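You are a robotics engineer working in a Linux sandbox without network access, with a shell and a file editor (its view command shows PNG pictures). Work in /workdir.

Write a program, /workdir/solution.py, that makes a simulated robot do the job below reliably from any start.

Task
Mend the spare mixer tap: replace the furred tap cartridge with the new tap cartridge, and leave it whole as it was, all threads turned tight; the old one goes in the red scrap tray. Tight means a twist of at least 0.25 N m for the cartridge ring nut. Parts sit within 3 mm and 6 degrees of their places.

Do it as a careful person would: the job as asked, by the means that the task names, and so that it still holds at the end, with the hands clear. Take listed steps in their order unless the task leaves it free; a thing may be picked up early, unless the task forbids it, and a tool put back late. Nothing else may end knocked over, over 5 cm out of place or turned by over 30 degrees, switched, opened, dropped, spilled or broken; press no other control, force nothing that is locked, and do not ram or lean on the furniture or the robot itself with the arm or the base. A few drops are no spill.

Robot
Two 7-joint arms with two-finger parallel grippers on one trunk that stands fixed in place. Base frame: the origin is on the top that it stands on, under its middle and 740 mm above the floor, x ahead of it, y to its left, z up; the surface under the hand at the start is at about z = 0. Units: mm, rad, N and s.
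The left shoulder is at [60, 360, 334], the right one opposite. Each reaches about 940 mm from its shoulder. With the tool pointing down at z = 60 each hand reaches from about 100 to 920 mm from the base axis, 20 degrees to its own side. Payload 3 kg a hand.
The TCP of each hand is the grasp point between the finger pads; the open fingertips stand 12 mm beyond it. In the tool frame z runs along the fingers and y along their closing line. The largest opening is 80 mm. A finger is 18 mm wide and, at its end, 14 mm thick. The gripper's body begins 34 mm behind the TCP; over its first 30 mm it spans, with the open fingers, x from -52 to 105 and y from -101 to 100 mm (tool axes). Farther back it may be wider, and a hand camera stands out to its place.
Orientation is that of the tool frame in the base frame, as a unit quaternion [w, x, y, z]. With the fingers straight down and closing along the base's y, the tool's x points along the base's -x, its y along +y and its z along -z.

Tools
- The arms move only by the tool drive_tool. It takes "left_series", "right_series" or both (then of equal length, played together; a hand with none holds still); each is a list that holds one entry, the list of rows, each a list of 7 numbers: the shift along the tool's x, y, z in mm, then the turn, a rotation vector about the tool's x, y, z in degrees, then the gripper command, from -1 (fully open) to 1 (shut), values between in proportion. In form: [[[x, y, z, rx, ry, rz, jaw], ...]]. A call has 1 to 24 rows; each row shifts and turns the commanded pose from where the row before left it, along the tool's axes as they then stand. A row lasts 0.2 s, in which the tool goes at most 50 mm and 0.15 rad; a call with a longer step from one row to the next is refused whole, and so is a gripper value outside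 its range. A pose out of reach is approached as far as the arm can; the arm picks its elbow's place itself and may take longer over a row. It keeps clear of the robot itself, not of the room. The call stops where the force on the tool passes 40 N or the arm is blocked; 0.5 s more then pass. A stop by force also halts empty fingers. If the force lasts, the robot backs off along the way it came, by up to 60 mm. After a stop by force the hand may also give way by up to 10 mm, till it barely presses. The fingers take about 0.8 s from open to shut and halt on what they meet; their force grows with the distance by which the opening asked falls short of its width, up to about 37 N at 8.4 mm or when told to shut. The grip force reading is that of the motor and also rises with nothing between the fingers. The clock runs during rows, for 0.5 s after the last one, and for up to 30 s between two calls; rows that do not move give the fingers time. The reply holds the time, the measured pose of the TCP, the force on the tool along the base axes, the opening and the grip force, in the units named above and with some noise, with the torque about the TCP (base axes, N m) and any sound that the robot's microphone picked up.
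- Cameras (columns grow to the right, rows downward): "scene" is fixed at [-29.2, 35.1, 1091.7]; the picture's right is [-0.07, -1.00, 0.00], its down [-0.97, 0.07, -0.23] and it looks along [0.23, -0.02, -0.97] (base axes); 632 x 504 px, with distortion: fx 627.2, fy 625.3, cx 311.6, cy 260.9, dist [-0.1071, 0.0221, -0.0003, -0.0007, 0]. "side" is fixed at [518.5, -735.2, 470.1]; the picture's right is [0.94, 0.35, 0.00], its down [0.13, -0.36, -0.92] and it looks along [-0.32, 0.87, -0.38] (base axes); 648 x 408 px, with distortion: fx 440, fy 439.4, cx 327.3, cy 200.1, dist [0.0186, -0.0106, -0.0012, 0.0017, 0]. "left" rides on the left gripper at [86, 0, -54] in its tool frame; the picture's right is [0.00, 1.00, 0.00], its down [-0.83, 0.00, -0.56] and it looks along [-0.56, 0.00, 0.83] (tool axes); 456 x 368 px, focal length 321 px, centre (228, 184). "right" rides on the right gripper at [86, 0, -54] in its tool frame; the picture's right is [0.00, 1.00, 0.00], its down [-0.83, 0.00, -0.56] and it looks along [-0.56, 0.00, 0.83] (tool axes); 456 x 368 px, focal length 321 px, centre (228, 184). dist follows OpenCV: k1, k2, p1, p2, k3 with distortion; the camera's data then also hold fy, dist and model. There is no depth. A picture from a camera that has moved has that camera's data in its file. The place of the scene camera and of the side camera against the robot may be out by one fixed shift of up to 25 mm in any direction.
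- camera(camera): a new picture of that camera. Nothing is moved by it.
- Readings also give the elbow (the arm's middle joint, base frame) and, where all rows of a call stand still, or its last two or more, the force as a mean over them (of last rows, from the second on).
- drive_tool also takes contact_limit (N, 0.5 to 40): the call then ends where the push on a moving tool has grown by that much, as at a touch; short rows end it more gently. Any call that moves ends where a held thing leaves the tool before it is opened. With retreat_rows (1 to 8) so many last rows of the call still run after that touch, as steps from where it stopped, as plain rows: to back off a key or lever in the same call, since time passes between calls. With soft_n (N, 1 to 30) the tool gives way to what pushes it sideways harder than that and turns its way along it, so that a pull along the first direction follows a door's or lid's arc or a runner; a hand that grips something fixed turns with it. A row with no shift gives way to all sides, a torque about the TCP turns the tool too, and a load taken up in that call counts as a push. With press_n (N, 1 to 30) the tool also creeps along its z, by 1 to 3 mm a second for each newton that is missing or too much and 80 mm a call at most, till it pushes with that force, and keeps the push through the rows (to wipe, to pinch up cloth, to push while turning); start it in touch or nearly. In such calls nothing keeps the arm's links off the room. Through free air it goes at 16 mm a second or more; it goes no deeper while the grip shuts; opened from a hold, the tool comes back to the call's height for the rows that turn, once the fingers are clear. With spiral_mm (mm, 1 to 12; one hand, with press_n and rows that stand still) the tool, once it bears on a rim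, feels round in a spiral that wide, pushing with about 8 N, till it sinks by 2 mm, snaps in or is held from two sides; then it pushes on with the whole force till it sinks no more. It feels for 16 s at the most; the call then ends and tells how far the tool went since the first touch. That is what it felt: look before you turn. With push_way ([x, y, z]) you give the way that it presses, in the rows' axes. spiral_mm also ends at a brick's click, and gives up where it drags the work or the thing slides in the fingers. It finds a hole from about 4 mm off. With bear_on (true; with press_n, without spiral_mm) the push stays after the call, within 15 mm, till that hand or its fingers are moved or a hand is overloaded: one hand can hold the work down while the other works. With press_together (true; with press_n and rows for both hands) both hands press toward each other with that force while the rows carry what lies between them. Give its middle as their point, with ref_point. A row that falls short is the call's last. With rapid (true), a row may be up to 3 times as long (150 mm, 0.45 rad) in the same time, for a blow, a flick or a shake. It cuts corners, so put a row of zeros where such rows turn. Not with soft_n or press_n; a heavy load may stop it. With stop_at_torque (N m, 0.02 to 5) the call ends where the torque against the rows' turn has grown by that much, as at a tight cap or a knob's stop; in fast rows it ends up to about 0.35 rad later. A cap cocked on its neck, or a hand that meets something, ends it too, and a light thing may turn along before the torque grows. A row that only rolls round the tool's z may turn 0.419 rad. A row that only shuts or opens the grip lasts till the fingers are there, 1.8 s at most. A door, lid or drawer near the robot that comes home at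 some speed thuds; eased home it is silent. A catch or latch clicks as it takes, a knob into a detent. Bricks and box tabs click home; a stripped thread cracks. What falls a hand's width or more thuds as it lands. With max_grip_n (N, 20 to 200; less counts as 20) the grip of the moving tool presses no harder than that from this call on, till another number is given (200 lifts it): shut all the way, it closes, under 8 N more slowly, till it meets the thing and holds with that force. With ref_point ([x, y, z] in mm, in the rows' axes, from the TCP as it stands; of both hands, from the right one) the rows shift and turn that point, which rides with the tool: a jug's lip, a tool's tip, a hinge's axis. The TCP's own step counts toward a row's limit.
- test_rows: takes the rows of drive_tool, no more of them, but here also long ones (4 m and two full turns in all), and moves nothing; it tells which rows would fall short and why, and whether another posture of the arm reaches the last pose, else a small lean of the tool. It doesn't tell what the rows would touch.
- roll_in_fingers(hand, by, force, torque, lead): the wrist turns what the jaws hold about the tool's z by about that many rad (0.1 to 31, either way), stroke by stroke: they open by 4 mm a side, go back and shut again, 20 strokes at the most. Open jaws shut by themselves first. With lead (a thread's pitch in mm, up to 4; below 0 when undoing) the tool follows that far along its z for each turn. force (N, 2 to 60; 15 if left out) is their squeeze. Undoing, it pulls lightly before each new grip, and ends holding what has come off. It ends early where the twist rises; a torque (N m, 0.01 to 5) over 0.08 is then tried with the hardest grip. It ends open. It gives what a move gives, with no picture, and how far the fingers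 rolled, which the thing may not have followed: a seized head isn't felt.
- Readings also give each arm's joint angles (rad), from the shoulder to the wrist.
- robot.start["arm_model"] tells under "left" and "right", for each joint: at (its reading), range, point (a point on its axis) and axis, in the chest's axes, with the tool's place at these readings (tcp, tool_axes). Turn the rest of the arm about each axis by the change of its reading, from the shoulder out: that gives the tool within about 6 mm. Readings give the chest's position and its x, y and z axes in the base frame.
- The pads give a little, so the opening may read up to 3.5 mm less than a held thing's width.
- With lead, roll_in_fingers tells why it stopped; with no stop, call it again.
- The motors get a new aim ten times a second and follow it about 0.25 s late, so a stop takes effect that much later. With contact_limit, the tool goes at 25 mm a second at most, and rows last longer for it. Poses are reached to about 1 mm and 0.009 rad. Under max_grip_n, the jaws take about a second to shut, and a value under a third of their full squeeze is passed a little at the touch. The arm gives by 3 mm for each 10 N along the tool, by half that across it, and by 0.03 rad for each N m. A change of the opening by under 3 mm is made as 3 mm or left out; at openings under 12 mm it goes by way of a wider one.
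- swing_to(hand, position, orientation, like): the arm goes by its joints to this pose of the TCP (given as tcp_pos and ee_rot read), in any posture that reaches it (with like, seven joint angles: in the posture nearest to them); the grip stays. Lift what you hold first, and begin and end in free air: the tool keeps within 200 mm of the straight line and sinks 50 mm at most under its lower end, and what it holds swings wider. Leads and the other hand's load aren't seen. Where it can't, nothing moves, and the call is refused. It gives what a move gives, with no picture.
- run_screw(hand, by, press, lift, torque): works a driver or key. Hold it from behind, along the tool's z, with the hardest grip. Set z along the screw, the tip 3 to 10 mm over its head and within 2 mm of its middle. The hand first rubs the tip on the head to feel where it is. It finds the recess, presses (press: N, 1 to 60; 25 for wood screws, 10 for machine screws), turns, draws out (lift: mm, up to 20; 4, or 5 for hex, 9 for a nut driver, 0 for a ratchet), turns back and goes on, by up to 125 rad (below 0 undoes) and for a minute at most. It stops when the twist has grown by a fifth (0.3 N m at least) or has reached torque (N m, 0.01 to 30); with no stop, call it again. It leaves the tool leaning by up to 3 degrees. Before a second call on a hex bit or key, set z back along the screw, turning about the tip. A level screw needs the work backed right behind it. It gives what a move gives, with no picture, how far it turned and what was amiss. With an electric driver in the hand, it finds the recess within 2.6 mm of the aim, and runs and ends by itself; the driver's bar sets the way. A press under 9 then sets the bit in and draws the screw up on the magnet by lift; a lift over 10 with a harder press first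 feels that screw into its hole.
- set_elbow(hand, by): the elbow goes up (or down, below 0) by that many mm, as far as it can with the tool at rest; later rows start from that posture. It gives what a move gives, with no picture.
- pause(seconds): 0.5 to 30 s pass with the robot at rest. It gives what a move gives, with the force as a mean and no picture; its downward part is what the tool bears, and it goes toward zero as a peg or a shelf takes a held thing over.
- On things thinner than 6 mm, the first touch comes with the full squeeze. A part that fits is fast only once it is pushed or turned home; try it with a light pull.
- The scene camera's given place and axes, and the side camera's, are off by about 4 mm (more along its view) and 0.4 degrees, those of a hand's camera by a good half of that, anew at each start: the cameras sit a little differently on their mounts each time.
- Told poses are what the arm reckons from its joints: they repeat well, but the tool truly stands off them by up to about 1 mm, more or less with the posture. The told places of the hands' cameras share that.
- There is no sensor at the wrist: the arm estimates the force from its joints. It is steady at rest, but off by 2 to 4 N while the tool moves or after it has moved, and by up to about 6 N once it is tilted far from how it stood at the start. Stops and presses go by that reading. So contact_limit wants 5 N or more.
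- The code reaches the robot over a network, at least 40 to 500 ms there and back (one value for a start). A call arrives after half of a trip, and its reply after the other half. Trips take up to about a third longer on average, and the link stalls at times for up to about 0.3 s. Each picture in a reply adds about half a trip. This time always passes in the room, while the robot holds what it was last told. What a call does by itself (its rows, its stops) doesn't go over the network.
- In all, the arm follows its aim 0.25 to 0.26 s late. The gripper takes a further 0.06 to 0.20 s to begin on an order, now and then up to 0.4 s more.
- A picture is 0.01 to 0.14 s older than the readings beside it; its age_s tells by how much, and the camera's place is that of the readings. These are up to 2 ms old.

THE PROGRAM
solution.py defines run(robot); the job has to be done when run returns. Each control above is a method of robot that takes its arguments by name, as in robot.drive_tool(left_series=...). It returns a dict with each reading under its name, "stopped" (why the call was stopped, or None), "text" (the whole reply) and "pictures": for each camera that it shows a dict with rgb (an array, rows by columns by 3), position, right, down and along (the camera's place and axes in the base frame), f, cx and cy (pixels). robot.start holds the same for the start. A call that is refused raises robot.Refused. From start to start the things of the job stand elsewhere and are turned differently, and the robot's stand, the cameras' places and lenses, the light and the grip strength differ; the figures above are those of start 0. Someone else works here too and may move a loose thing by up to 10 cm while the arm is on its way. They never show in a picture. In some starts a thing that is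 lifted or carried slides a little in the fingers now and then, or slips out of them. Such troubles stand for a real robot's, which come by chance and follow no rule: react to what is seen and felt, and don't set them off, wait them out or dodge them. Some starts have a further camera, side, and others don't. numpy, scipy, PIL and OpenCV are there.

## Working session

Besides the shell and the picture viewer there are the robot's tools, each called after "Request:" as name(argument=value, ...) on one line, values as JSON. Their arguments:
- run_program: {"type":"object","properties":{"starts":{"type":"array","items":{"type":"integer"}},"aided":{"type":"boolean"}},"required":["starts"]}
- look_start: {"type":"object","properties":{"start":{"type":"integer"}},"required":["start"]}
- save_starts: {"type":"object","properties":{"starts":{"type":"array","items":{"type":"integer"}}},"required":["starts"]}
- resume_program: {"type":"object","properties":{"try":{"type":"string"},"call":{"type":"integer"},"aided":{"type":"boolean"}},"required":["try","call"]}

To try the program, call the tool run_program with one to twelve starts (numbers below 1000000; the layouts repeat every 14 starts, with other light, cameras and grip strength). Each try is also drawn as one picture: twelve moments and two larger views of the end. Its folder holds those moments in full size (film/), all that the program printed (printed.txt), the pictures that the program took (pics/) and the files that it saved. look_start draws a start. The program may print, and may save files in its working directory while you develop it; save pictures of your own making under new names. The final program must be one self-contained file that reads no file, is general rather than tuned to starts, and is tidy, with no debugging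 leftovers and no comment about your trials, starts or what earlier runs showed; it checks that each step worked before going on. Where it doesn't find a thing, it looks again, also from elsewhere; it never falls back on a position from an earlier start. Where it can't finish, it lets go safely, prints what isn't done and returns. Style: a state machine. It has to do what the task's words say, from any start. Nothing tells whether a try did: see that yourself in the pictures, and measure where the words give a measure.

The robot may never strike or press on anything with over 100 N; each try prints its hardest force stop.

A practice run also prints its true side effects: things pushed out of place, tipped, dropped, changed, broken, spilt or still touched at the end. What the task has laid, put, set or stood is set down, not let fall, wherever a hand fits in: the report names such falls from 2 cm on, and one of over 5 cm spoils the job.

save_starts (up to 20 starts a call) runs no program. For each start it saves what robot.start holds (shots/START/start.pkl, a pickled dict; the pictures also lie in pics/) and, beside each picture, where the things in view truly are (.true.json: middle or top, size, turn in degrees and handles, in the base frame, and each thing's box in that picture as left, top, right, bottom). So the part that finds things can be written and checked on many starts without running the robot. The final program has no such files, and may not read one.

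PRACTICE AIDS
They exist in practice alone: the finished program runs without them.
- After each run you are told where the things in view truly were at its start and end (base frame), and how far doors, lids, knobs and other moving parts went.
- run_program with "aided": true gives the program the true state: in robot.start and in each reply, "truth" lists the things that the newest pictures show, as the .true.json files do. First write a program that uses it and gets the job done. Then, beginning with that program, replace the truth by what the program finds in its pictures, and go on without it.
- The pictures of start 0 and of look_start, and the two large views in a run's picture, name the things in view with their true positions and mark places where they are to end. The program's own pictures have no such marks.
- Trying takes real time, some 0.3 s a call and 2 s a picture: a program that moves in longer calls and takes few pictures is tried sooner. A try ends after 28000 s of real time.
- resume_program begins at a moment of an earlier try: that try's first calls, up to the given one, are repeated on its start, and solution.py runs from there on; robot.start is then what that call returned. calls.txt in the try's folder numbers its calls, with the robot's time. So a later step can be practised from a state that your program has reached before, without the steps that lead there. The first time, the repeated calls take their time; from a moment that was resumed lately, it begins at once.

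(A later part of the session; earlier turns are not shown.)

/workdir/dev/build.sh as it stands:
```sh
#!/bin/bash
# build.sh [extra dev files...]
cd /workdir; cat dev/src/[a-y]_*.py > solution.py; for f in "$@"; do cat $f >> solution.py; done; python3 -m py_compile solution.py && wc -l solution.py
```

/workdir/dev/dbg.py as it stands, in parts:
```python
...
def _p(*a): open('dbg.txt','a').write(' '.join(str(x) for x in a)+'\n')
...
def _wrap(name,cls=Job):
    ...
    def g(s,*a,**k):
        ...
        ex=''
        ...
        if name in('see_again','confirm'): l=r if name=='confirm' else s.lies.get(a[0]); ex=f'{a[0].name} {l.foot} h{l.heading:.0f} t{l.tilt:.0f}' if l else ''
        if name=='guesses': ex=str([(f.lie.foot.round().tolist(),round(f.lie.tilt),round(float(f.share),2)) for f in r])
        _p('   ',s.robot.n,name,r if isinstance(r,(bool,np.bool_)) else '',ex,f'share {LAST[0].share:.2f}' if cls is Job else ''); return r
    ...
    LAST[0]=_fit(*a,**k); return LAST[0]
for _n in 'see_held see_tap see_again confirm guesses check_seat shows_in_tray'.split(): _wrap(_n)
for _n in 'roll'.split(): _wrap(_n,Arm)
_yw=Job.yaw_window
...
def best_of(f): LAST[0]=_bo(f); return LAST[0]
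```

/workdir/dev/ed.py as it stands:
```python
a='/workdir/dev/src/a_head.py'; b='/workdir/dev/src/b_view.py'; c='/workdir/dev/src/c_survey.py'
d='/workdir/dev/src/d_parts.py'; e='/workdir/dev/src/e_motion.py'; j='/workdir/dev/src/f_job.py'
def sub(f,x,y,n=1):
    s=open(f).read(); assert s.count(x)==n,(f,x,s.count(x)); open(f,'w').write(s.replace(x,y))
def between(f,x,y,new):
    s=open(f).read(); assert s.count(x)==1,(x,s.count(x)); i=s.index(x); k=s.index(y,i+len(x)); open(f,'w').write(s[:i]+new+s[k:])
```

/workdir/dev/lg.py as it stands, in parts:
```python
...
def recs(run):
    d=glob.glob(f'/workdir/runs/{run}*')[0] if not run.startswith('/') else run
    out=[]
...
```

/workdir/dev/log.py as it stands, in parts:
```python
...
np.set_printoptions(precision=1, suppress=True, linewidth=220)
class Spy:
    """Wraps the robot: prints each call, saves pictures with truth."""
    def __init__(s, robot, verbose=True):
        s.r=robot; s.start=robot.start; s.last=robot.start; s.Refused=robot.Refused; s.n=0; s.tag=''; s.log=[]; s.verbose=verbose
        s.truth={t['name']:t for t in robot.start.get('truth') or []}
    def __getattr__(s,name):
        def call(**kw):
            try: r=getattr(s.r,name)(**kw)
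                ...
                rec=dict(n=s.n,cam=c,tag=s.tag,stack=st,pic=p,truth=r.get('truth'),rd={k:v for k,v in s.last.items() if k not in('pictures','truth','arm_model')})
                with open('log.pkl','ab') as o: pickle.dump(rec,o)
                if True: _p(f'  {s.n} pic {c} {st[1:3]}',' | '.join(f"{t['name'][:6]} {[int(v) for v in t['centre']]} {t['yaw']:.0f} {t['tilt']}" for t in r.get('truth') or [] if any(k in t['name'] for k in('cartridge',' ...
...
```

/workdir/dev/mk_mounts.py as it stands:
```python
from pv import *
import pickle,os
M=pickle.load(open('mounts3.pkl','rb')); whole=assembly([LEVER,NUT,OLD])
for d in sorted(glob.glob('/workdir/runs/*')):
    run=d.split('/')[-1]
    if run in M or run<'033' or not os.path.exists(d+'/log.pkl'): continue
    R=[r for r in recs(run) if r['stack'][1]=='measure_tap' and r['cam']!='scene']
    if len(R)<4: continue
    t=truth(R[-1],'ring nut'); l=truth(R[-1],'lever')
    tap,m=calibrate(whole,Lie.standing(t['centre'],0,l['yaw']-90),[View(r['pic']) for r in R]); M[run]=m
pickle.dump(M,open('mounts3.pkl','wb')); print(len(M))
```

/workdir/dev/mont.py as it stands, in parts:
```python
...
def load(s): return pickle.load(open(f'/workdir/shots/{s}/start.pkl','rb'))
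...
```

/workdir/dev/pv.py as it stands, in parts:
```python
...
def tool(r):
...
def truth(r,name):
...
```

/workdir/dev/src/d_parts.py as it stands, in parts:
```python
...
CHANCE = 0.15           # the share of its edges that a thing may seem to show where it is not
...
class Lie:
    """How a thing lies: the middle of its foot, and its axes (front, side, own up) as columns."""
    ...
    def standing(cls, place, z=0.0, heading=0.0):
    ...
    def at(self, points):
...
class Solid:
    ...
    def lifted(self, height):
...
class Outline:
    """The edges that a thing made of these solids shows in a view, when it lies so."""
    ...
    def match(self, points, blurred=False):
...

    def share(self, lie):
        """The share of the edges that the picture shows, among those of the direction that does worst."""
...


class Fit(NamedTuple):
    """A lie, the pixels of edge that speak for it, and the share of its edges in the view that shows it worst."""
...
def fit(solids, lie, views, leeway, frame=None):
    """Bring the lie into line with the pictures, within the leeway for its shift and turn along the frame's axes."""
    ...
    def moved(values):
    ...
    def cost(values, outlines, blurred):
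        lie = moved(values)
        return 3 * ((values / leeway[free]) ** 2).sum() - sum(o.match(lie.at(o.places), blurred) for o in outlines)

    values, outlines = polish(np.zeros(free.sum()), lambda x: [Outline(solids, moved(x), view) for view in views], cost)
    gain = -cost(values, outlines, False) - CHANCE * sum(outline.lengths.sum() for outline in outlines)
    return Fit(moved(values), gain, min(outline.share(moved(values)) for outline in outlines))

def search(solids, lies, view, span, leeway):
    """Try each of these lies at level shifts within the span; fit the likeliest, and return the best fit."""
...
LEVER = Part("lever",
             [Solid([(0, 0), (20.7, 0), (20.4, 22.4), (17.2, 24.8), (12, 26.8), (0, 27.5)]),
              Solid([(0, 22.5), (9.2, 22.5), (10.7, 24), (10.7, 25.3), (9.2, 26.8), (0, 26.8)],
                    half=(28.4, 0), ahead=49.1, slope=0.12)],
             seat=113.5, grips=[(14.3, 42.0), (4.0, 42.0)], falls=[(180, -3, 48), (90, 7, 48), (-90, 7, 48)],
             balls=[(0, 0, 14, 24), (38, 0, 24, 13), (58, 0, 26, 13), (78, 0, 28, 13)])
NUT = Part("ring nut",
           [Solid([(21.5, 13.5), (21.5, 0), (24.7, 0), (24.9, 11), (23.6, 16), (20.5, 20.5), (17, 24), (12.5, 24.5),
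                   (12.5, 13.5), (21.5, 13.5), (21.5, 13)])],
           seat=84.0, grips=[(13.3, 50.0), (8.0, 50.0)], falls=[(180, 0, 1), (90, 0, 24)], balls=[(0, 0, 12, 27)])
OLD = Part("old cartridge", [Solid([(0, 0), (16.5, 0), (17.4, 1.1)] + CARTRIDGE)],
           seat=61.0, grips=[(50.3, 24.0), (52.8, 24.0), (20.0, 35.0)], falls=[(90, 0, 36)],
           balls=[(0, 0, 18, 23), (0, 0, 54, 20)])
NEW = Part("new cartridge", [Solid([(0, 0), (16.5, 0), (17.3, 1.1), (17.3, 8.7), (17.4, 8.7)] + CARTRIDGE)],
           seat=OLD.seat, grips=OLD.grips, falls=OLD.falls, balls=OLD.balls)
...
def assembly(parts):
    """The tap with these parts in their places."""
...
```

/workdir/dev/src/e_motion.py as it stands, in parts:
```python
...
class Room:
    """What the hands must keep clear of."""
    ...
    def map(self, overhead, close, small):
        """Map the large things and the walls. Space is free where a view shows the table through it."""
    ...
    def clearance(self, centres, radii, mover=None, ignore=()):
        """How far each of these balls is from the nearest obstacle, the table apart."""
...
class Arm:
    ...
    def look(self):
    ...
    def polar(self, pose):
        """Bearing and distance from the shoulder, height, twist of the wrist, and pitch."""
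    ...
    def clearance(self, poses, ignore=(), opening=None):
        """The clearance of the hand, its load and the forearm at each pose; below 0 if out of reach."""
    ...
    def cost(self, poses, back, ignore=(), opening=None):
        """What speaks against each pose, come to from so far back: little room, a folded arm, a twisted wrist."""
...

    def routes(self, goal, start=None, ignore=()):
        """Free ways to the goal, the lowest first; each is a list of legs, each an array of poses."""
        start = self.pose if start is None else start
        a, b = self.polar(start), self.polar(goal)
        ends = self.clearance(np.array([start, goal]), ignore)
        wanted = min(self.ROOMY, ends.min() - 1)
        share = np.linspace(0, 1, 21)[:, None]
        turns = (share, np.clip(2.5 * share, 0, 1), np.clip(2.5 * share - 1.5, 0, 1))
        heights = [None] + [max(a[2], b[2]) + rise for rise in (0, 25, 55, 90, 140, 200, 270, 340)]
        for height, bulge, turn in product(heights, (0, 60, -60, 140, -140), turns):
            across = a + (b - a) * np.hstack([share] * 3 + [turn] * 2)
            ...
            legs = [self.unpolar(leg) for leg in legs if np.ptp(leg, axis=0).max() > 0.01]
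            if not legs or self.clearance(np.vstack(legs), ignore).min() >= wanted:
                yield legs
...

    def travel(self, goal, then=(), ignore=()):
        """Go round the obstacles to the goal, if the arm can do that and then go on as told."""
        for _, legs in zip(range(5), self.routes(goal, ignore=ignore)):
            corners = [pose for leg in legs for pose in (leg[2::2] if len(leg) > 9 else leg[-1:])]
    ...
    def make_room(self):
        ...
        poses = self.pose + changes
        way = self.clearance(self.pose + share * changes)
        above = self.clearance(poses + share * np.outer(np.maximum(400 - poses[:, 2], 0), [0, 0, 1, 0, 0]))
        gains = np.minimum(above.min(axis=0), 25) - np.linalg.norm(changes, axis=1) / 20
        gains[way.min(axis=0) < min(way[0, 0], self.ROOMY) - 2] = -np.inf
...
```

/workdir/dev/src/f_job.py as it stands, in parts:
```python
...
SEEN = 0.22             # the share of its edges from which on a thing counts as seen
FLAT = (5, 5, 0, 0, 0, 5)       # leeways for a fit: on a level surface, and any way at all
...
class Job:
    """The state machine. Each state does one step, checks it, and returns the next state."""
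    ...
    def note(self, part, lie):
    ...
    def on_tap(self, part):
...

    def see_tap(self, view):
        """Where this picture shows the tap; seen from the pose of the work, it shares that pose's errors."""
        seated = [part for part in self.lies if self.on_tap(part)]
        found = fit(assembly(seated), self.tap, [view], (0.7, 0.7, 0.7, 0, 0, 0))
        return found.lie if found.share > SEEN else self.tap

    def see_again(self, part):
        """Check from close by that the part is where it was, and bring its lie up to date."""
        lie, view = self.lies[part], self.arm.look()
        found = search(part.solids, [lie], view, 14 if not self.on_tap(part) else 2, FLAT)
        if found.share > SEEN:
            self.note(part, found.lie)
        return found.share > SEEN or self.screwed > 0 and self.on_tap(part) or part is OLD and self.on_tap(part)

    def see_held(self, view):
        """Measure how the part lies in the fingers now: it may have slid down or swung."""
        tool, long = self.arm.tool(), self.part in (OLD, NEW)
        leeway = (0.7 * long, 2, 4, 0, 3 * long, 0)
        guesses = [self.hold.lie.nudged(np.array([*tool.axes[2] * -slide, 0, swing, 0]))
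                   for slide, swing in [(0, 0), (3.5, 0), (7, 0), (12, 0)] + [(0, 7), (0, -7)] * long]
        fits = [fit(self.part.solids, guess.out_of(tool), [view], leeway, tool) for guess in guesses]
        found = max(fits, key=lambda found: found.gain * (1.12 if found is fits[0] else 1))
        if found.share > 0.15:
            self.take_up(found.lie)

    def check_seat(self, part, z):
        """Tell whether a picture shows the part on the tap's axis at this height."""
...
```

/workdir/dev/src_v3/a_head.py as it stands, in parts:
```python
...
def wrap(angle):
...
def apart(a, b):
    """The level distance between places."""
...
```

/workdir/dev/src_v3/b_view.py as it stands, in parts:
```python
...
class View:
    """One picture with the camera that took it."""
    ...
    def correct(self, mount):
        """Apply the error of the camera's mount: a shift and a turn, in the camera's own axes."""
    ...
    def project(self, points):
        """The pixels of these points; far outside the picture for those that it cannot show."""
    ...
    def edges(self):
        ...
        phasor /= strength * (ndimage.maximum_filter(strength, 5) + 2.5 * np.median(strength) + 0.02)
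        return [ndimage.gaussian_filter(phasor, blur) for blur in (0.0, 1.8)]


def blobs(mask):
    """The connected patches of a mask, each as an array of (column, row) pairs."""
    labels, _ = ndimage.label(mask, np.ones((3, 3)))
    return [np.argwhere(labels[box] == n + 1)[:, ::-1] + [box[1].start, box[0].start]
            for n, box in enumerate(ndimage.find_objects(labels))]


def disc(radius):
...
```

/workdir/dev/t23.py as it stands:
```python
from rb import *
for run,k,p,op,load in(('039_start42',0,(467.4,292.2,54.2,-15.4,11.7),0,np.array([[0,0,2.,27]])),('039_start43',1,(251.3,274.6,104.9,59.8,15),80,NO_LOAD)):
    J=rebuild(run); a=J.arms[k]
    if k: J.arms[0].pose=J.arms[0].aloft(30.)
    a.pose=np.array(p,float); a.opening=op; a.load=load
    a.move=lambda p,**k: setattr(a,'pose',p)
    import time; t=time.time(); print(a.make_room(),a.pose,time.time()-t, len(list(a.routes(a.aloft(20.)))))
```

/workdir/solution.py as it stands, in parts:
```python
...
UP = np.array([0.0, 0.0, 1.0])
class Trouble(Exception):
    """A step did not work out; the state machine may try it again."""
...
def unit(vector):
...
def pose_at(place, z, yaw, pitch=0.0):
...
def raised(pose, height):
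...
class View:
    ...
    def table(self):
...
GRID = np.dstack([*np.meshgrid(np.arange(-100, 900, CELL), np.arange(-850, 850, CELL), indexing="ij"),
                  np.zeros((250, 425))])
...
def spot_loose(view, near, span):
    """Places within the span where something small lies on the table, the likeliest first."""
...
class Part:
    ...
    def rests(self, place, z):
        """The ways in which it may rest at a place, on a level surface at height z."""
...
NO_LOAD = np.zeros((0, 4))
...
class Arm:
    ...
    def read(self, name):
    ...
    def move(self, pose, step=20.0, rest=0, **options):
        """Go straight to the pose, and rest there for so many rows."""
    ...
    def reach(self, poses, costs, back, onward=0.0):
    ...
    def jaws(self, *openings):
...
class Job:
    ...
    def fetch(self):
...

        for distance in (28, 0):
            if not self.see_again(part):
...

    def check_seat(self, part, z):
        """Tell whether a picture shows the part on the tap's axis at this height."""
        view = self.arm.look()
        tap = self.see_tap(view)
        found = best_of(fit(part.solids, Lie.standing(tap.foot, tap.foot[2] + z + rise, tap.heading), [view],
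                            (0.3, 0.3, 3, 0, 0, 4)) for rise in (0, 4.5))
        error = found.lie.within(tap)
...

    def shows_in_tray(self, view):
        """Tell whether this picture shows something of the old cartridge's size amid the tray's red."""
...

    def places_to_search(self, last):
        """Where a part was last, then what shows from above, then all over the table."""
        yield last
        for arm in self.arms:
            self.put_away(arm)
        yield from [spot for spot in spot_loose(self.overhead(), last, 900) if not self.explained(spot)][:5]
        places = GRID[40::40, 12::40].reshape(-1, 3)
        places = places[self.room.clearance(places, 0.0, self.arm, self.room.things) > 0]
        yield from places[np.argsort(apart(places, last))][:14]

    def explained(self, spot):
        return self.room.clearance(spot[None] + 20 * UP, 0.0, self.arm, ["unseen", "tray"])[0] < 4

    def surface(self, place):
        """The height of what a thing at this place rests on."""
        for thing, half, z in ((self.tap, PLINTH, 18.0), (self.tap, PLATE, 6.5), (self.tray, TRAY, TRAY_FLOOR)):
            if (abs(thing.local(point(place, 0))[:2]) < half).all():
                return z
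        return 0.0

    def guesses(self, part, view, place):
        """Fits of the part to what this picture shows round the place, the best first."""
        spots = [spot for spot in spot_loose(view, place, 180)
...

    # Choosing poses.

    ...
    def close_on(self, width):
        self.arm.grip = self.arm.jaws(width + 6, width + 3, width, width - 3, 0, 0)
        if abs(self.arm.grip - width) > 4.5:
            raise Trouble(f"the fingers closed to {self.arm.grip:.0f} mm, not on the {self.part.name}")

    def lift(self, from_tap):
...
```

```bash
cd /workdir/dev; cat > /tmp/e2.py <<'E'
from ed import *
sub(e,'''        heights = [None] + [max(a[2], b[2]) + rise for rise in (0, 25, 55, 90, 140, 200, 270, 340)]
''','''        low, high = sorted((a[2], b[2]))
        heights = [None] + [high + rise for rise in (0, 25, 55, 90, 140, 200, 270, 340, -90, -180) if high + rise >= low]
''')
sub(e,'''    def routes(self, goal, start=None, ignore=()):
        """Free ways to the goal, the lowest first; each is a list of legs, each an array of poses."""
        start = self.pose if start is None else start
        a, b = self.polar(start), self.polar(goal)
        ends = self.clearance(np.array([start, goal]), ignore)
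''','''    def routes(self, goal):
        """Free ways to the goal, the lowest first; each is a list of legs, each an array of poses."""
        a, b = self.polar(self.pose), self.polar(goal)
        ends = self.clearance(np.array([self.pose, goal]))
''')
sub(e,'self.clearance(np.vstack(legs), ignore).min() >= wanted','self.clearance(np.vstack(legs)).min() >= wanted')
sub(e,'def travel(self, goal, then=(), ignore=()):','def travel(self, goal, then=()):')
sub(e,'self.routes(goal, ignore=ignore)','self.routes(goal)')
sub(e,'''        way = self.clearance(self.pose + share * changes)
        above = self.clearance(poses + share * np.outer(np.maximum(400 - poses[:, 2], 0), [0, 0, 1, 0, 0]))
''','''        way = self.clearance(self.pose + share * changes)
        above = self.clearance(poses + share * np.outer(np.maximum(320 - poses[:, 2], 0), [0, 0, 1, 0, 0]))
''')
E
PYTHONPATH=. python3 /tmp/e2.py; grep -n 'travel(\|routes(' src/*.py; python3 t23.py | tail -2; python3 mk_mounts.py
cat > t27.py <<'E'
from pv import *
import pickle
M=pickle.load(open('mounts3.pkl','rb')); out=[]
def gain(S,lie,v):
    o=Outline(S,lie,v); return o.match(lie.at(o.places))-CHANCE*o.lengths.sum()
for run in M:
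  if run<'033': continue
  R=recs(run); t0=next(r for r in R if r['stack'][1]=='measure_tap' and r['cam']!='scene')
  tap=Lie.standing(truth(t0,'ring nut')['centre'],0,truth(t0,'lever')['yaw']-90); last={}
  for r in R:
    for t in r['truth'] or []: last[t['name']]=t
    if r['cam']=='scene': continue
    T=tool(r); o=r['rd'][r['cam']+'_opening']
    if apart(T.foot,tap.foot)>150 or o<55 or r['stack'][1] in('measure_tap','survey'): continue
    v=View(r['pic']).correct(M[run]); px=v.project(tap.at((0,0,100)))
    if (px<40).any() or (px>[416,328]).any(): continue
    def on(n):
        t=last.get(n); return t if t and apart(np.array(t['centre'],float),tap.foot)<40 and t['centre'][2]>80 else None
    nut,lev=on('cartridge ring nut'),on('mixer lever'); cart=[p for p,n in((NEW,'new tap cartridge'),(OLD,'furred tap cartridge')) if on(n)][:1]
    if lev or not cart: continue
    base=assembly(cart); f=fit(base+[s.lifted(nut['centre'][2]-12.4) for s in NUT.solids] if nut else base,tap,[v],(.7,.7,.7,0,0,0))
    zs=np.arange(82,97,.5); g0=gain(base,f.lie,v); g=np.array([gain(base+[s.lifted(z) for s in NUT.solids],f.lie,v)-g0 for z in zs])
    out.append((run,r['n'],r['stack'][1],nut['centre'][2]-12.4 if nut else 0,zs[g.argmax()],g.max(),g0))
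for o in sorted(out,key=lambda o:(o[3]>0,o[5])): print('%s %d %s z %.1f fit %.1f dgain %.0f g0 %.0f'%o)
E
python3 t27.py > /tmp/o.txt; wc -l /tmp/o.txt; awk '$5==0' /tmp/o.txt | tail -8; awk '$5>0' /tmp/o.txt | head -14; awk '$5>0{d=$7-$5; s+=d; q+=d*d; n++; if(d>m)m=d; if(d<l)l=d} END{print n,s/n,sqrt(q/n),l,m}' /tmp/o.txt
```

```text
src/e_motion.py:199:    def routes(self, goal):
src/e_motion.py:268:    def travel(self, goal, then=()):
src/e_motion.py:270:        for _, legs in zip(range(5), self.routes(goal)):
src/e_motion.py:283:                if self.travel(backed_off(pose, back), [raised(pose, onward)]):
src/f_job.py:86:            if arm.travel(rest + [0, 0, 0, twist, 0]):
src/f_job.py:111:                if arm.travel(pose_at(self.tap.foot, z, low + side * (high - low))):
True [417. 292.  54. -15.  12.] 0.12533068656921387 15
True [251. 225. 105.  30.   0.] 0.12047934532165527 114
37
47 /tmp/o.txt
039_start51 293 look_at z 143.6 fit 82.0 dgain -127 g0 628
039_start51 245 look_at z 143.6 fit 84.5 dgain -118 g0 568
039_start51 181 look_at z 143.6 fit 83.5 dgain -115 g0 627
039_start51 222 look_at z 143.6 fit 82.0 dgain -85 g0 567
039_start51 272 look_at z 143.6 fit 82.0 dgain -75 g0 523
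038_start32 441 look_at z 83.6 fit 82.0 dgain -31 g0 503
039_start43 91 look_at z 83.6 fit 84.0 dgain -17 g0 580
038_start32 477 look_at z 83.6 fit 82.0 dgain -6 g0 455
039_start51 329 look_at z 143.6 fit 95.0 dgain 9 g0 241
038_start32 467 look_at z 83.6 fit 84.0 dgain 11 g0 453
038_start32 387 check_seat z 83.6 fit 82.5 dgain 16 g0 602
038_start32 391 look_at z 83.6 fit 85.0 dgain 17 g0 384
038_start39 285 check_seat z 84.6 fit 84.0 dgain 31 g0 589
039_start43 96 look_at z 83.6 fit 84.0 dgain 38 g0 407
47 -7.68511 21.0774 -61.6 1.4
```

```bash
cd /workdir/dev; sed -i 's/or o<55 or/or o<44 or r["rd"][r["cam"]+"_gripper_force"]>10 or/; s/and t\[.centre.\]\[2\]>80 else/and 140>t["centre"][2]>80 else/' t27.py; python3 t27.py > /tmp/o.txt; wc -l /tmp/o.txt; awk '$5==0' /tmp/o.txt | tail -8; awk '$5>0' /tmp/o.txt | awk 'NR<12 || NR%5==0'; awk '$5>0{d=$7-$5; s+=d; q+=d*d; n++; if(d>m)m=d; if(d<l)l=d} END{print n,s/n,sqrt(q/n),l,m}' /tmp/o.txt
```

```text
94 /tmp/o.txt
038_start40 165 see_again z 0.0 fit 93.5 dgain -281 g0 991
038_start39 136 see_again z 0.0 fit 88.0 dgain -268 g0 991
039_start51 293 look_at z 0.0 fit 82.0 dgain -127 g0 628
039_start51 245 look_at z 0.0 fit 84.5 dgain -118 g0 568
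039_start51 181 look_at z 0.0 fit 83.5 dgain -114 g0 627
039_start51 222 look_at z 0.0 fit 82.0 dgain -85 g0 567
039_start51 272 look_at z 0.0 fit 82.0 dgain -75 g0 523
039_start51 329 look_at z 0.0 fit 95.0 dgain 8 g0 241
038_start32 441 look_at z 83.6 fit 82.0 dgain -31 g0 503
039_start43 91 look_at z 83.6 fit 84.0 dgain -17 g0 580
038_start32 477 look_at z 83.6 fit 82.0 dgain -6 g0 455
038_start32 467 look_at z 83.6 fit 84.0 dgain 11 g0 453
038_start32 387 check_seat z 83.6 fit 82.5 dgain 16 g0 602
038_start32 391 look_at z 83.6 fit 85.0 dgain 17 g0 384
038_start39 285 check_seat z 84.6 fit 84.0 dgain 31 g0 589
039_start43 96 look_at z 83.6 fit 84.0 dgain 38 g0 407
033_start35 340 check_seat z 84.6 fit 83.0 dgain 41 g0 712
033_start28 263 check_seat z 84.6 fit 82.5 dgain 42 g0 711
038_start41 312 check_seat z 84.6 fit 85.0 dgain 42 g0 659
039_start49 239 look_at z 94.6 fit 95.5 dgain 48 g0 323
038_start39 228 check_seat z 88.6 fit 88.5 dgain 74 g0 785
038_start37 270 check_seat z 84.6 fit 84.5 dgain 90 g0 629
038_start32 258 check_seat z 88.6 fit 89.0 dgain 98 g0 611
033_start34 206 check_seat z 88.6 fit 88.5 dgain 116 g0 532
039_start49 248 see_again z 94.6 fit 94.5 dgain 151 g0 437
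41 -0.209756 0.849103 -2.1 1.4
```

```bash
cd /workdir/dev; cat > /tmp/e3.py <<'E'
from ed import *
sub(b,'''        return [ndimage.gaussian_filter(phasor, blur) for blur in (0.0, 1.8)]
''','''        return [ndimage.gaussian_filter(phasor, blur) for blur in (0.0, 1.8)]

    def without(self, points):
        """This view with its edges wiped out round these points."""
        view, kept = copy(self), np.ones(self.rgb.shape[:2], np.float32)
        for pixel in np.rint(self.project(points)).astype(int).tolist():
            cv2.circle(kept, pixel, 4, 0, -1)
        view.edges = [edges * kept for edges in self.edges]
        return view
''')
sub(d,'''    def share(self, lie):''','''    def gain(self, lie):
        """The pixels of edge that the picture shows, beyond what it would by chance."""
        return self.match(lie.at(self.places)) - CHANCE * self.lengths.sum()

    def share(self, lie):''')
sub(d,'''    gain = -cost(values, outlines, False) - CHANCE * sum(outline.lengths.sum() for outline in outlines)
    return Fit(moved(values), gain, min(outline.share(moved(values)) for outline in outlines))''','''    lie = moved(values)
    gain = sum(outline.gain(lie) for outline in outlines) - 3 * ((values / leeway[free]) ** 2).sum()
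    return Fit(lie, gain, min(outline.share(lie) for outline in outlines))''')
between(j,'''    def see_tap(self, view):''','''    def see_held(''','''    def see_tap(self, view):
        """Where this picture shows the tap; seen from the pose of the work, it shares that pose's errors."""
        found = fit(assembly(filter(self.on_tap, self.lies)), self.tap, [view], (0.7, 0.7, 0.7, 0, 0, 0))
        return found.lie if found.share > SEEN else self.tap

    def see_on_tap(self, part, view):
        """The part's lie on the tap, or None if this picture looks more like the tap without it."""
        tap = self.see_tap(view)
        if part is LEVER:
            lies = [Lie.standing(tap.foot, part.seat + rise, turn) for rise in (0, 6) for turn in range(0, 360, 6)]
            tap = Lie.standing(tap.foot, tap.foot[2], search(part.solids, lies, view, 0, (1, 1, 3, 0, 0, 5)).lie.heading)
        rest = assembly(other for other in self.lies if other is not part and self.on_tap(other))
        heights = part.seat + np.arange(-2, 13, 0.5)
        gains = [Outline(rest + [solid.lifted(z) for solid in part.solids], tap, view).gain(tap) for z in heights]
        if max(gains) < Outline(rest, tap, view).gain(tap) - 20:
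            return None
        return Lie.standing(tap.foot, heights[np.argmax(gains)], tap.heading)

    def see_again(self, part):
        """Check from close by that the part is where it was on the table, and bring its lie up to date."""
        found = search(part.solids, [self.lies[part]], self.arm.look(), 14, FLAT)
        if found.share > SEEN:
            self.note(part, found.lie)
        return found.share > SEEN

''')
E
PYTHONPATH=. python3 /tmp/e3.py; cat > t28.py <<'E'
from rb import *
from pv import tool,truth
import multiprocessing as mp
M=pickle.load(open('mounts3.pkl','rb'))
NM={LEVER:'mixer lever',NUT:'cartridge ring nut',OLD:'furred tap cartridge',NEW:'new tap cartridge'}
def one(run):
  out=[]
  R=recs(run); t0=next(r for r in R if r['stack'][1]=='measure_tap' and r['cam']!='scene')
  tap=Lie.standing(truth(t0,'ring nut')['centre'],0,truth(t0,'lever')['yaw']-90); last={}
  J=Job.__new__(Job); J.tap=tap; J.room=Room()
  for r in R:
    for t in r['truth'] or []: last[t['name']]=t
    if r['cam']=='scene': continue
    T=tool(r); o=r['rd'][r['cam']+'_opening']
    if apart(T.foot,tap.foot)>150 or r["rd"][r["cam"]+"_gripper_force"]>10 or r['stack'][1] in('measure_tap','survey'): continue
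    v=View(r['pic']).correct(M[run]); px=v.project(tap.at((0,0,100)))
    if (px<40).any() or (px>[416,328]).any(): continue
    def on(p):
        t=last.get(NM[p]); return t if t and apart(np.array(t['centre'],float),tap.foot)<40 and 140>t['centre'][2]>80 else None
    seated=[p for p in(OLD,NEW,NUT,LEVER) if on(p)]
    if NEW not in seated and NUT in seated and OLD not in seated: seated=[OLD]+seated
    tests=[(seated[-1],1)] if seated else []
    nxt={0:NEW,1:NUT,2:LEVER}.get(len(seated))
    if nxt: tests.append((nxt,0))
    for part,there in tests:
        J.lies={p:Lie.standing(tap.foot,p.seat,tap.heading) for p in seated}
        if not there and r['n']%2: J.lies[part]=Lie.standing(tap.foot,part.seat,tap.heading)
        l=J.see_on_tap(part,v); z=on(part)['centre'][2]-{LEVER:15.5,NUT:12.4}.get(part,34) if there else 0
        out.append((part.name[:3],there,l is not None,run,r['n'],r['stack'][1],round(l.foot[2]-z,1) if l and there else 0,round(wrap(l.heading-on(part)['yaw']+90),1) if l and there and part is LEVER else 0))
  return out
if __name__=='__main__':
  out=sum(mp.Pool(2).map(one,[r for r in M if r>='033']),[])
  for nm in('lev','rin','old','new'):
    for there in(0,1):
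        O=[o for o in out if o[0]==nm and o[1]==there]; ok=[o for o in O if o[2]==there]
        if O: print(nm,there,len(ok),len(O),'dz',min([o[6] for o in ok]),max([o[6] for o in ok]),'dh',max(abs(o[7]) for o in ok),[o[3:6] for o in O if o[2]!=there][:8],[o[3:] for o in ok if abs(o[6])>2.5 or abs(o[7])>2][:5])
E
time OMP_NUM_THREADS=1 python3 t28.py
```

```text
lev 0 35 41 dz 0 0 dh 0 [('033_start28', 263, 'check_seat'), ('038_start36', 356, 'look_at'), ('039_start49', 239, 'look_at'), ('039_start49', 243, 'look_at'), ('039_start49', 248, 'see_again'), ('039_start49', 251, 'see_again')] []
lev 1 63 63 dz -2.0 2.0 dh 1.1 [] []
rin 0 52 53 dz 0 0 dh 0 [('039_start51', 329, 'look_at')] []
rin 1 40 41 dz -2.1 1.9 dh 0 [('038_start32', 441, 'look_at')] []
old 1 38 38 dz -0.5 12.5 dh 0 [] [('039_start51', 329, 'look_at', np.float64(12.5), 0)]
new 1 15 15 dz -0.5 0.5 dh 0 [] []
real	0m59.130s
user	1m52.735s
sys	0m0.360s
```

```bash
cd /workdir/dev; sed -e 's/^        l=J.see_on_tap(part,v);/        if part is not LEVER: continue\n        G.clear(); l=J.see_on_tap(part,v); print("EV",there,round(max(G[-31:-1])-G[-1]),r["stack"][1],run,r["n"]);/' -e 's/^def one(run):/G=[]; _g=Outline.gain\ndef g(s,l): G.append(_g(s,l)); return G[-1]\nOutline.gain=g\ndef one(run):/' t28.py > t29.py; OMP_NUM_THREADS=1 python3 t29.py | grep EV | sort -k2,2n -k3,3n > /tmp/o.txt; grep 'EV 0' /tmp/o.txt | tail -4; grep 'EV 1' /tmp/o.txt | head -5
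```

```text
EV 0 21 check_seat 033_start28 263
EV 0 32 see_again 039_start49 251
EV 0 43 look_at 039_start49 243
EV 0 44 see_again 039_start49 248
EV 1 135 look_at 039_start48 72
EV 1 164 look_at 039_start51 69
EV 1 206 check_seat 033_start35 385
EV 1 262 check_seat 039_start49 401
EV 1 263 see_again 039_start43 54
```

```bash
cd /workdir/dev; cat > /tmp/e4.py <<'E'
from ed import *
sub(j,'''        if max(gains) < Outline(rest, tap, view).gain(tap) - 20:''','''        if max(gains) - Outline(rest, tap, view).gain(tap) < (80 if part is LEVER else -20):''')
between(j,'''    def see_again(self, part):''','''    def see_held(''','''    def see_again(self, part):
        """Check from close by that the part is where it was, and bring its lie on the table up to date."""
        view = self.arm.look()
        if self.on_tap(part):
            return self.see_on_tap(part, view) is not None
        found = search(part.solids, [self.lies[part]], view, 14, FLAT)
        if found.share > SEEN:
            self.note(part, found.lie)
        return found.share > SEEN

''')
between(j,'''    def check_seat(self, part, z):''','''    def shows_in_tray(''','''    def check_seat(self, part, z):
        """Tell whether a picture shows the part on the tap at this height, and facing the tap's way."""
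        lie = self.see_on_tap(part, self.arm.look())
        return lie is not None and abs(lie.foot[2] - z) < 3 and abs(wrap(lie.heading - self.tap.heading)) < 4

''')
sub(j,'for distance in (28, 0):','for distance in (0,) if from_tap else (28, 0):')
between(j,'''    def places_to_search(self, last):''','''    def surface(''','''    def places_to_search(self, last):
        """Where a part was last, then what shows from above, then all over the table."""
        yield last
        spots = self.strange_spots(self.overhead(), last, 900, None)
        for arm in self.arms:
            self.put_away(arm)
        for spot in self.strange_spots(self.overhead(), last, 900, None):
            spots += [spot] * all(apart(spot, other) > 60 for other in spots)
        yield from sorted(spots, key=lambda spot: apart(spot, last))[:6]
        places = GRID[45::45, 10::45].reshape(-1, 3)
        places = places[self.room.clearance(places, 0.0, self.arm, self.room.things) > 0]
        yield from places[np.argsort(apart(places, last))][:20]

    def strange_spots(self, view, near, span, looker):
        """Places where this picture shows something small, and no known thing stands there or in front."""
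        def strange(spot):
            ray = spot + 20 * UP + np.arange(0, 400, 8)[:, None] * unit(view.origin - spot)
            return self.room.clearance(ray[ray[:, 2] < view.origin[2]], 0.0, looker, ["unseen", "tray"]).min() > 3

        return [spot for spot in spot_loose(view, near, span) if strange(spot)]

''')
between(j,'''    def guesses(self, part, view, place):''','''    # Choosing poses.''','''    def apart_from_tap(self, view):
        solids = assembly(filter(self.on_tap, self.lies))
        return view.without(self.tap.at(Outline(solids, self.tap, view).places))

    def guesses(self, part, view, place):
        """The lies that this picture suggests for the part round the place, the likeliest first."""
        spots = [spot for spot in self.strange_spots(view, place, 190, self.arm)
                 if view.project(spot)[1] < 0.8 * len(view.rgb)]
        plain = self.apart_from_tap(view)
        fits = [search(part.solids, part.rests(spot, self.surface(spot)), plain, 20, FLAT) for spot in spots[:5]]
        lies = [found.lie for found in sorted(fits, key=lambda found: -found.share) if found.share > 0.17][:3]
        seated = self.see_on_tap(part, view) if apart(place, self.tap.foot) < 150 else None
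        return [seated] * (seated is not None) + lies

    def confirm(self, part, guess, first):
        """Look at a guess closely from another side. Returns the part's lie, if both pictures show it."""
        place = guess.at(part.middle)
        second = self.look_at(place, 175, first)
        if second is None:
            return None
        if place[2] > 65:
            return self.see_on_tap(part, second)
        views = [self.apart_from_tap(view) for view in (first, second)]
        lies = [guess, search(part.solids, part.rests(place, self.surface(place)), views[1], 12, FLAT).lie]
        found = best_of(fit(part.solids, lie, views, FLAT) for lie in lies)
        free = best_of(fit(part.solids, lie, views, FREE) for lie in lies)
        if free.gain > 1.25 * found.gain and self.arm is self.worker:
            found = free
        column, row = np.maximum(second.project(found.lie.at(part.middle)).astype(int) - 25, 0)
        blue = second.blue[row:row + 50, column:column + 50].sum() > 375
        return found.lie if found.share > SEEN and blue == (part is NEW) else None

''')
sub(j,'''        if abs(self.arm.grip - width) > 4.5:
            raise Trouble(''','''        if abs(self.arm.grip - width) > 4.5:
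            self.lose(self.part, self.arm.pose)
            raise Trouble(''')
sub('dbg.py',"if name=='guesses': ex=str([(f.lie.foot.round().tolist(),round(f.lie.tilt),round(float(f.share),2)) for f in r])","if name=='guesses': ex=str([(f.foot.round().tolist(),round(f.tilt)) for f in r])\n        if name=='see_on_tap': ex=f'{r.foot} {r.heading:.1f}' if r else 'none'")
sub('dbg.py',"'see_held see_tap see_again","'see_held see_on_tap see_again")
sub('dbg.py',"for _n in 'roll'.split()","for _n in 'roll make_room'.split()")
# record all replies for replay
sub('log.py','''            s.n+=1
''','''            s.n+=1
            q=dict(r); q['pictures']={c:dict(p,rgb=cv2.imencode('.png',p['rgb'])[1]) for c,p in (r.get('pictures') or {}).items()}
            if not OFFLINE:
                with open('replay.pkl','ab') as o: pickle.dump((name,kw,q),o)
''')
sub('log.py','''                with open('log.pkl','ab') as o: pickle.dump(rec,o)''','''                if not OFFLINE:
                    with open('log.pkl','ab') as o: pickle.dump(rec,o)''')
sub('log.py','''        s.truth={t['name']:t for t in robot.start.get('truth') or []}
''','''        s.truth={t['name']:t for t in robot.start.get('truth') or []}
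        if not OFFLINE: pickle.dump(dict(robot.start),open('replay.pkl','wb'))
''')
sub('log.py','class Spy:','OFFLINE=False\nclass Spy:')
E
PYTHONPATH=. python3 /tmp/e4.py
cat > replay.py <<'E'
"""replay a run's recorded replies through its own (or the present) program, up to call n; returns the Job"""
import pickle,glob,cv2,numpy as np,os,sys
class End(BaseException): pass
def replay(run,n,own=True,quiet=True):
    d=glob.glob(f'/workdir/runs/{run}*')[0]; G={'__name__':'sol'}
    exec(open(d+'/solution.py' if own else '/workdir/solution.py').read(),G); G['OFFLINE']=True
    G['_p']=(lambda *a:None) if quiet else print
    f=open(d+'/replay.pkl','rb')
    class R:
        start=pickle.load(f); k=0
        class Refused(Exception): pass
        def __getattr__(s,name):
            def call(**kw):
                if s.k>=n:
                    if s.free: return {}
                    raise End
                nm,k0,r=pickle.load(f); s.k+=1
                assert nm==name,(s.k,nm,name)
                for p in r['pictures'].values(): p['rgb']=cv2.imdecode(p['rgb'],1)
                return r
            return call
    r=R(); r.free=False; jobs=[]; init=G['Job'].__init__
    def ini(s,robot): jobs.append(s); init(s,robot)
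    G['Job'].__init__=ini
    try: G['run'](r)
    except End: pass
    r.free=True
    return jobs[0],G
E
cat > spoil.py <<'E'

# ---- dev only: tip a part out of the hand, to practise recoveries
import random as _random
_park=Job.park; _mount=Job.mount; _todo={}
def _spoil(s):
    part=s.part
    if _todo.get(part) and abs(s.hold.upright_pitch)<15:
        _todo[part]=0; arm=s.arm; pitch=SP[part]; places,room=s.free_places(); places=places[room>np.percentile(room,60)]
        P=np.array([pose_at(p,SZ[part],y,pitch) for p in places[::7] for y in range(0,360,30)])
        pose=arm.reach(P,arm.cost(P,30)+apart(P,s.tap.foot)/20+_rng.uniform(0,10,len(P)),0)
        _p('   SPOIL',part.name,pose)
        if pose is None: return None
        s.hold=None; arm.load=NO_LOAD; arm.jaws(80,80,80,80); arm.move(raised(arm.pose,80))
        return s.lose(part,arm.pose)
Job.park=lambda s: _spoil(s) or _park(s)
Job.mount=lambda s: _spoil(s) or _mount(s)
def run(robot):
    global _rng,SP,SZ
    _rng=np.random.default_rng(int(robot.start['pictures']['scene']['rgb'].sum())); _todo.update({LEVER:1,NUT:1,NEW:1})
    SP={NEW:-75,NUT:_rng.choice([-85,-105]),LEVER:_rng.choice([-90,-105])}; SZ={NEW:62,NUT:75 if SP[NUT]>-100 else 125,LEVER:125}
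    j=Job(Spy(robot)); j.TROUBLES=30; j.run()
E
./build.sh dev/log.py dev/dbg.py dev/spoil.py; grep -n "explained" src/*.py
```

```text
1876 solution.py
```

Request:
run_program(starts=[42,43,44,48], aided=true)

```text
start 42: the program ran to its end; ended at 1129 s after 712 calls; force stops 1, the hardest at 56 N; side effects: none; picture: runs/042_start42/film.png
truly, at the start (base frame, mm): new tap cartridge middle [171.0, -4.0, 34.0], turned -99.0 degrees; cartridge ring nut middle [260.0, 240.0, 96.0], turned -180.0 degrees; mixer lever middle [260.0, 274.0, 129.0], turned -180.0 degrees; scrap dish top [255.0, -260.0, 4.0], turned -90.0 degrees; leaflet middle [572.0, 45.0, 133.0], turned -94.0 degrees; hobby tool box lid middle [684.0, 590.0, 167.0], turned to -0.0 degrees (shut 0.0, open 105.0); third socket switch middle [809.0, -305.0, 287.0], turned to -7.0 degrees (shut -7.0, open 7.0); fourth socket switch middle [809.0, -335.0, 287.0], turned to 7.0 degrees (shut -7.0, open 7.0); hobby tool box middle [685.0, 590.0, 62.0], turned -90.0 degrees
truly, at the end (base frame, mm): new tap cartridge middle [260.0, 240.0, 95.0], turned -117.0 degrees; cartridge ring nut middle [291.0, -45.0, 13.0], turned -149.0 degrees; mixer lever middle [351.0, 133.0, 13.0], turned 167.0 degrees; furred tap cartridge middle [244.0, -257.0, 38.0], turned 128.0 degrees; scrap dish top [255.0, -260.0, 4.0], turned -90.0 degrees; fourth socket switch middle [809.0, -335.0, 287.0], turned to 7.0 degrees (shut -7.0, open 7.0); third socket switch middle [809.0, -305.0, 287.0], turned to -7.0 degrees (shut -7.0, open 7.0)
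truly, parts that move: hobby tool box lid turns from 0 (shut) to 105 (open) degrees: -0 at the start, -0 to -0 on the way, -0 at the end; third socket switch turns from -7 (shut) to 7 (open) degrees: -7 at the start, -7 to -7 on the way, -7 at the end; fourth socket switch turns from -7 (shut) to 7 (open) degrees: 7 at the start, 7 to 7 on the way, 7 at the end
Looking for the lever.
park: the part has slipped
Looking for the ring nut.
fetch: the part has slipped
rescue: the right arm was stopped: stopped in row 3 (right hand): the force on the tool passed its limit at 56 N (the readings are from after the stop); the commanded pose is now the measured one
Looking for the new cartridge.
Looking for the ring nut.
park: the right arm was stopped: out of reach
Looking for the ring nut.
park: the right arm was stopped: out of reach
Looking for the ring nut.
park: the ring nut has touched something on its way down
park: the part has slipped
Looking for the ring nut.
Looking for the ring nut.
Looking for the ring nut.
Looking for the ring nut.
Looking for the ring nut.
Looking for the ring nut.
Looking for the ring nut.
Looking for the ring nut.
Looking for the ring nut.
Looking for the ring nut.
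Looking for the ring nut.
Looking for the ring nut.
Looking for the ring nut.
Giving up: too much has gone wrong.
Not done: the ring nut is not fitted; the lever is not fitted

start 43: the program ran to its end; ended at 709 s after 653 calls; force stops 0; side effects: none; picture: runs/042_start43/film.png
truly, at the start (base frame, mm): new tap cartridge middle [250.0, 476.0, 34.0], turned -90.0 degrees; cartridge ring nut middle [354.0, 339.0, 96.0], turned 135.0 degrees; mixer lever middle [377.0, 363.0, 129.0], turned 135.0 degrees; furred tap cartridge middle [354.0, 339.0, 95.0], turned 135.0 degrees; scrap dish top [162.0, 190.0, 4.0], turned 37.0 degrees; leaflet middle [380.0, 26.0, 133.0], turned -134.0 degrees
truly, at the end (base frame, mm): new tap cartridge middle [353.0, 339.0, 95.0], turned -62.0 degrees; cartridge ring nut middle [521.0, 419.0, 13.0], turned 118.0 degrees; mixer lever middle [360.0, 615.0, 13.0], turned -124.0 degrees; furred tap cartridge middle [176.0, 204.0, 38.0], turned 10.0 degrees; scrap dish top [162.0, 190.0, 4.0], turned 37.0 degrees; third socket switch middle [356.0, -434.0, 287.0], turned to -7.0 degrees (shut -7.0, open 7.0); fourth socket switch middle [335.0, -455.0, 287.0], turned to 7.0 degrees (shut -7.0, open 7.0); leaflet middle [380.0, 26.0, 133.0], turned -134.0 degrees; hobby tool box middle [902.0, 286.0, 62.0], turned -135.0 degrees; hobby tool box lid middle [901.0, 287.0, 167.0], turned to -0.0 degrees (shut 0.0, open 105.0); red scrap tray middle [162.0, 190.0, 13.0], turned 37.0 degrees
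truly, parts that move: third socket switch turns from -7 (shut) to 7 (open) degrees: -7 at the start, -7 to -7 on the way, -7 at the end; fourth socket switch turns from -7 (shut) to 7 (open) degrees: 7 at the start, 7 to 7 on the way, 7 at the end; hobby tool box lid turns from 0 (shut) to 105 (open) degrees: -0 at the start, -0 to -0 on the way, -0 at the end
Looking for the lever.
unscrew: the part has slipped
Looking for the ring nut.
Looking for the ring nut.
Looking for the ring nut.
Looking for the ring nut.
Giving up: there is no room for the ring nut.
Not done: the ring nut is not fitted; the lever is not fitted

start 44: the program ran to its end; ended at 1342 s after 800 calls; force stops 0; side effects: none; picture: runs/042_start44/film.png
truly, at the start (base frame, mm): new tap cartridge middle [336.0, 303.0, 34.0], turned -82.0 degrees; cartridge ring nut middle [210.0, 290.0, 96.0], turned 180.0 degrees; mixer lever middle [210.0, 324.0, 129.0], turned 180.0 degrees; scrap dish top [205.0, -210.0, 4.0], turned -90.0 degrees; hobby tool box lid middle [634.0, 640.0, 167.0], turned to -0.0 degrees (shut 0.0, open 105.0); leaflet middle [547.0, 103.0, 133.0], turned -82.0 degrees; hobby tool box middle [635.0, 640.0, 62.0], turned -90.0 degrees; third socket switch middle [758.0, -255.0, 287.0], turned to -7.0 degrees (shut -7.0, open 7.0)
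truly, at the end (base frame, mm): new tap cartridge middle [211.0, 291.0, 95.0], turned -68.0 degrees; cartridge ring nut middle [336.0, 32.0, 13.0], turned -10.0 degrees; mixer lever middle [220.0, 122.0, 13.0], turned -52.0 degrees; furred tap cartridge middle [198.0, -220.0, 38.0], turned 101.0 degrees; scrap dish top [205.0, -210.0, 4.0], turned -90.0 degrees; fourth socket switch middle [758.0, -285.0, 287.0], turned to 7.0 degrees (shut -7.0, open 7.0); third socket switch middle [758.0, -255.0, 287.0], turned to -7.0 degrees (shut -7.0, open 7.0)
truly, parts that move: hobby tool box lid turns from 0 (shut) to 105 (open) degrees: -0 at the start, -0 to -0 on the way, -0 at the end; third socket switch turns from -7 (shut) to 7 (open) degrees: -7 at the start, -7 to -7 on the way, -7 at the end; fourth socket switch turns from -7 (shut) to 7 (open) degrees: 7 at the start, 7 to 7 on the way, 7 at the end
Looking for the lever.
Looking for the ring nut.
Looking for the new cartridge.
Looking for the new cartridge.
park: the right arm was stopped: out of reach
Looking for the new cartridge.
Looking for the ring nut.
Looking for the ring nut.
Looking for the ring nut.
Looking for the ring nut.
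Looking for the ring nut.
Looking for the ring nut.
Looking for the ring nut.
Looking for the ring nut.
Looking for the ring nut.
Looking for the ring nut.
Looking for the ring nut.
Looking for the ring nut.
Looking for the ring nut.
Looking for the ring nut.
Looking for the ring nut.
Looking for the ring nut.
Looking for the ring nut.
Giving up: too much has gone wrong.
Not done: the ring nut is not fitted; the lever is not fitted

start 48: the program ran to its end; ended at 1319 s after 954 calls; force stops 0; side effects: none; picture: runs/042_start48/film.png
truly, at the start (base frame, mm): new tap cartridge middle [193.0, -54.0, 34.0], turned -52.0 degrees; cartridge ring nut middle [260.0, 140.0, 96.0], turned -180.0 degrees; mixer lever middle [260.0, 174.0, 129.0], turned -180.0 degrees; scrap dish top [255.0, -360.0, 4.0], turned -90.0 degrees; fourth socket switch middle [809.0, -435.0, 287.0], turned to 7.0 degrees (shut -7.0, open 7.0); leaflet middle [564.0, 37.0, 133.0], turned -98.0 degrees; hobby tool box lid middle [684.0, 490.0, 167.0], turned to -0.0 degrees (shut 0.0, open 105.0)
truly, at the end (base frame, mm): new tap cartridge middle [259.0, 140.0, 95.0], turned 76.0 degrees; cartridge ring nut middle [222.0, -73.0, 13.0], turned -108.0 degrees; mixer lever middle [374.0, -414.0, 13.0], turned -107.0 degrees; furred tap cartridge middle [239.0, -355.0, 38.0], turned 124.0 degrees; scrap dish top [255.0, -360.0, 4.0], turned -90.0 degrees; fourth socket switch middle [809.0, -435.0, 287.0], turned to 7.0 degrees (shut -7.0, open 7.0); third socket switch middle [809.0, -405.0, 287.0], turned to -7.0 degrees (shut -7.0, open 7.0)
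truly, parts that move: fourth socket switch turns from -7 (shut) to 7 (open) degrees: 7 at the start, 7 to 7 on the way, 7 at the end; hobby tool box lid turns from 0 (shut) to 105 (open) degrees: -0 at the start, -0 to -0 on the way, -0 at the end; third socket switch turns from -7 (shut) to 7 (open) degrees: -7 at the start, -7 to -7 on the way, -7 at the end
Looking for the lever.
Looking for the ring nut.
Looking for the new cartridge.
Looking for the new cartridge.
Looking for the ring nut.
Looking for the ring nut.
Looking for the ring nut.
fetch: the right arm was stopped: out of reach
recover: the right arm was stopped: out of reach
Looking for the ring nut.
Looking for the ring nut.
Looking for the ring nut.
Looking for the ring nut.
fetch: the right arm was stopped: out of reach
Looking for the ring nut.
Looking for the ring nut.
Looking for the ring nut.
Looking for the ring nut.
Looking for the ring nut.
Looking for the ring nut.
Looking for the ring nut.
Looking for the ring nut.
Looking for the ring nut.
Looking for the ring nut.
Giving up: too much has gone wrong.
Not done: the ring nut is not fitted; the lever is not fitted
```

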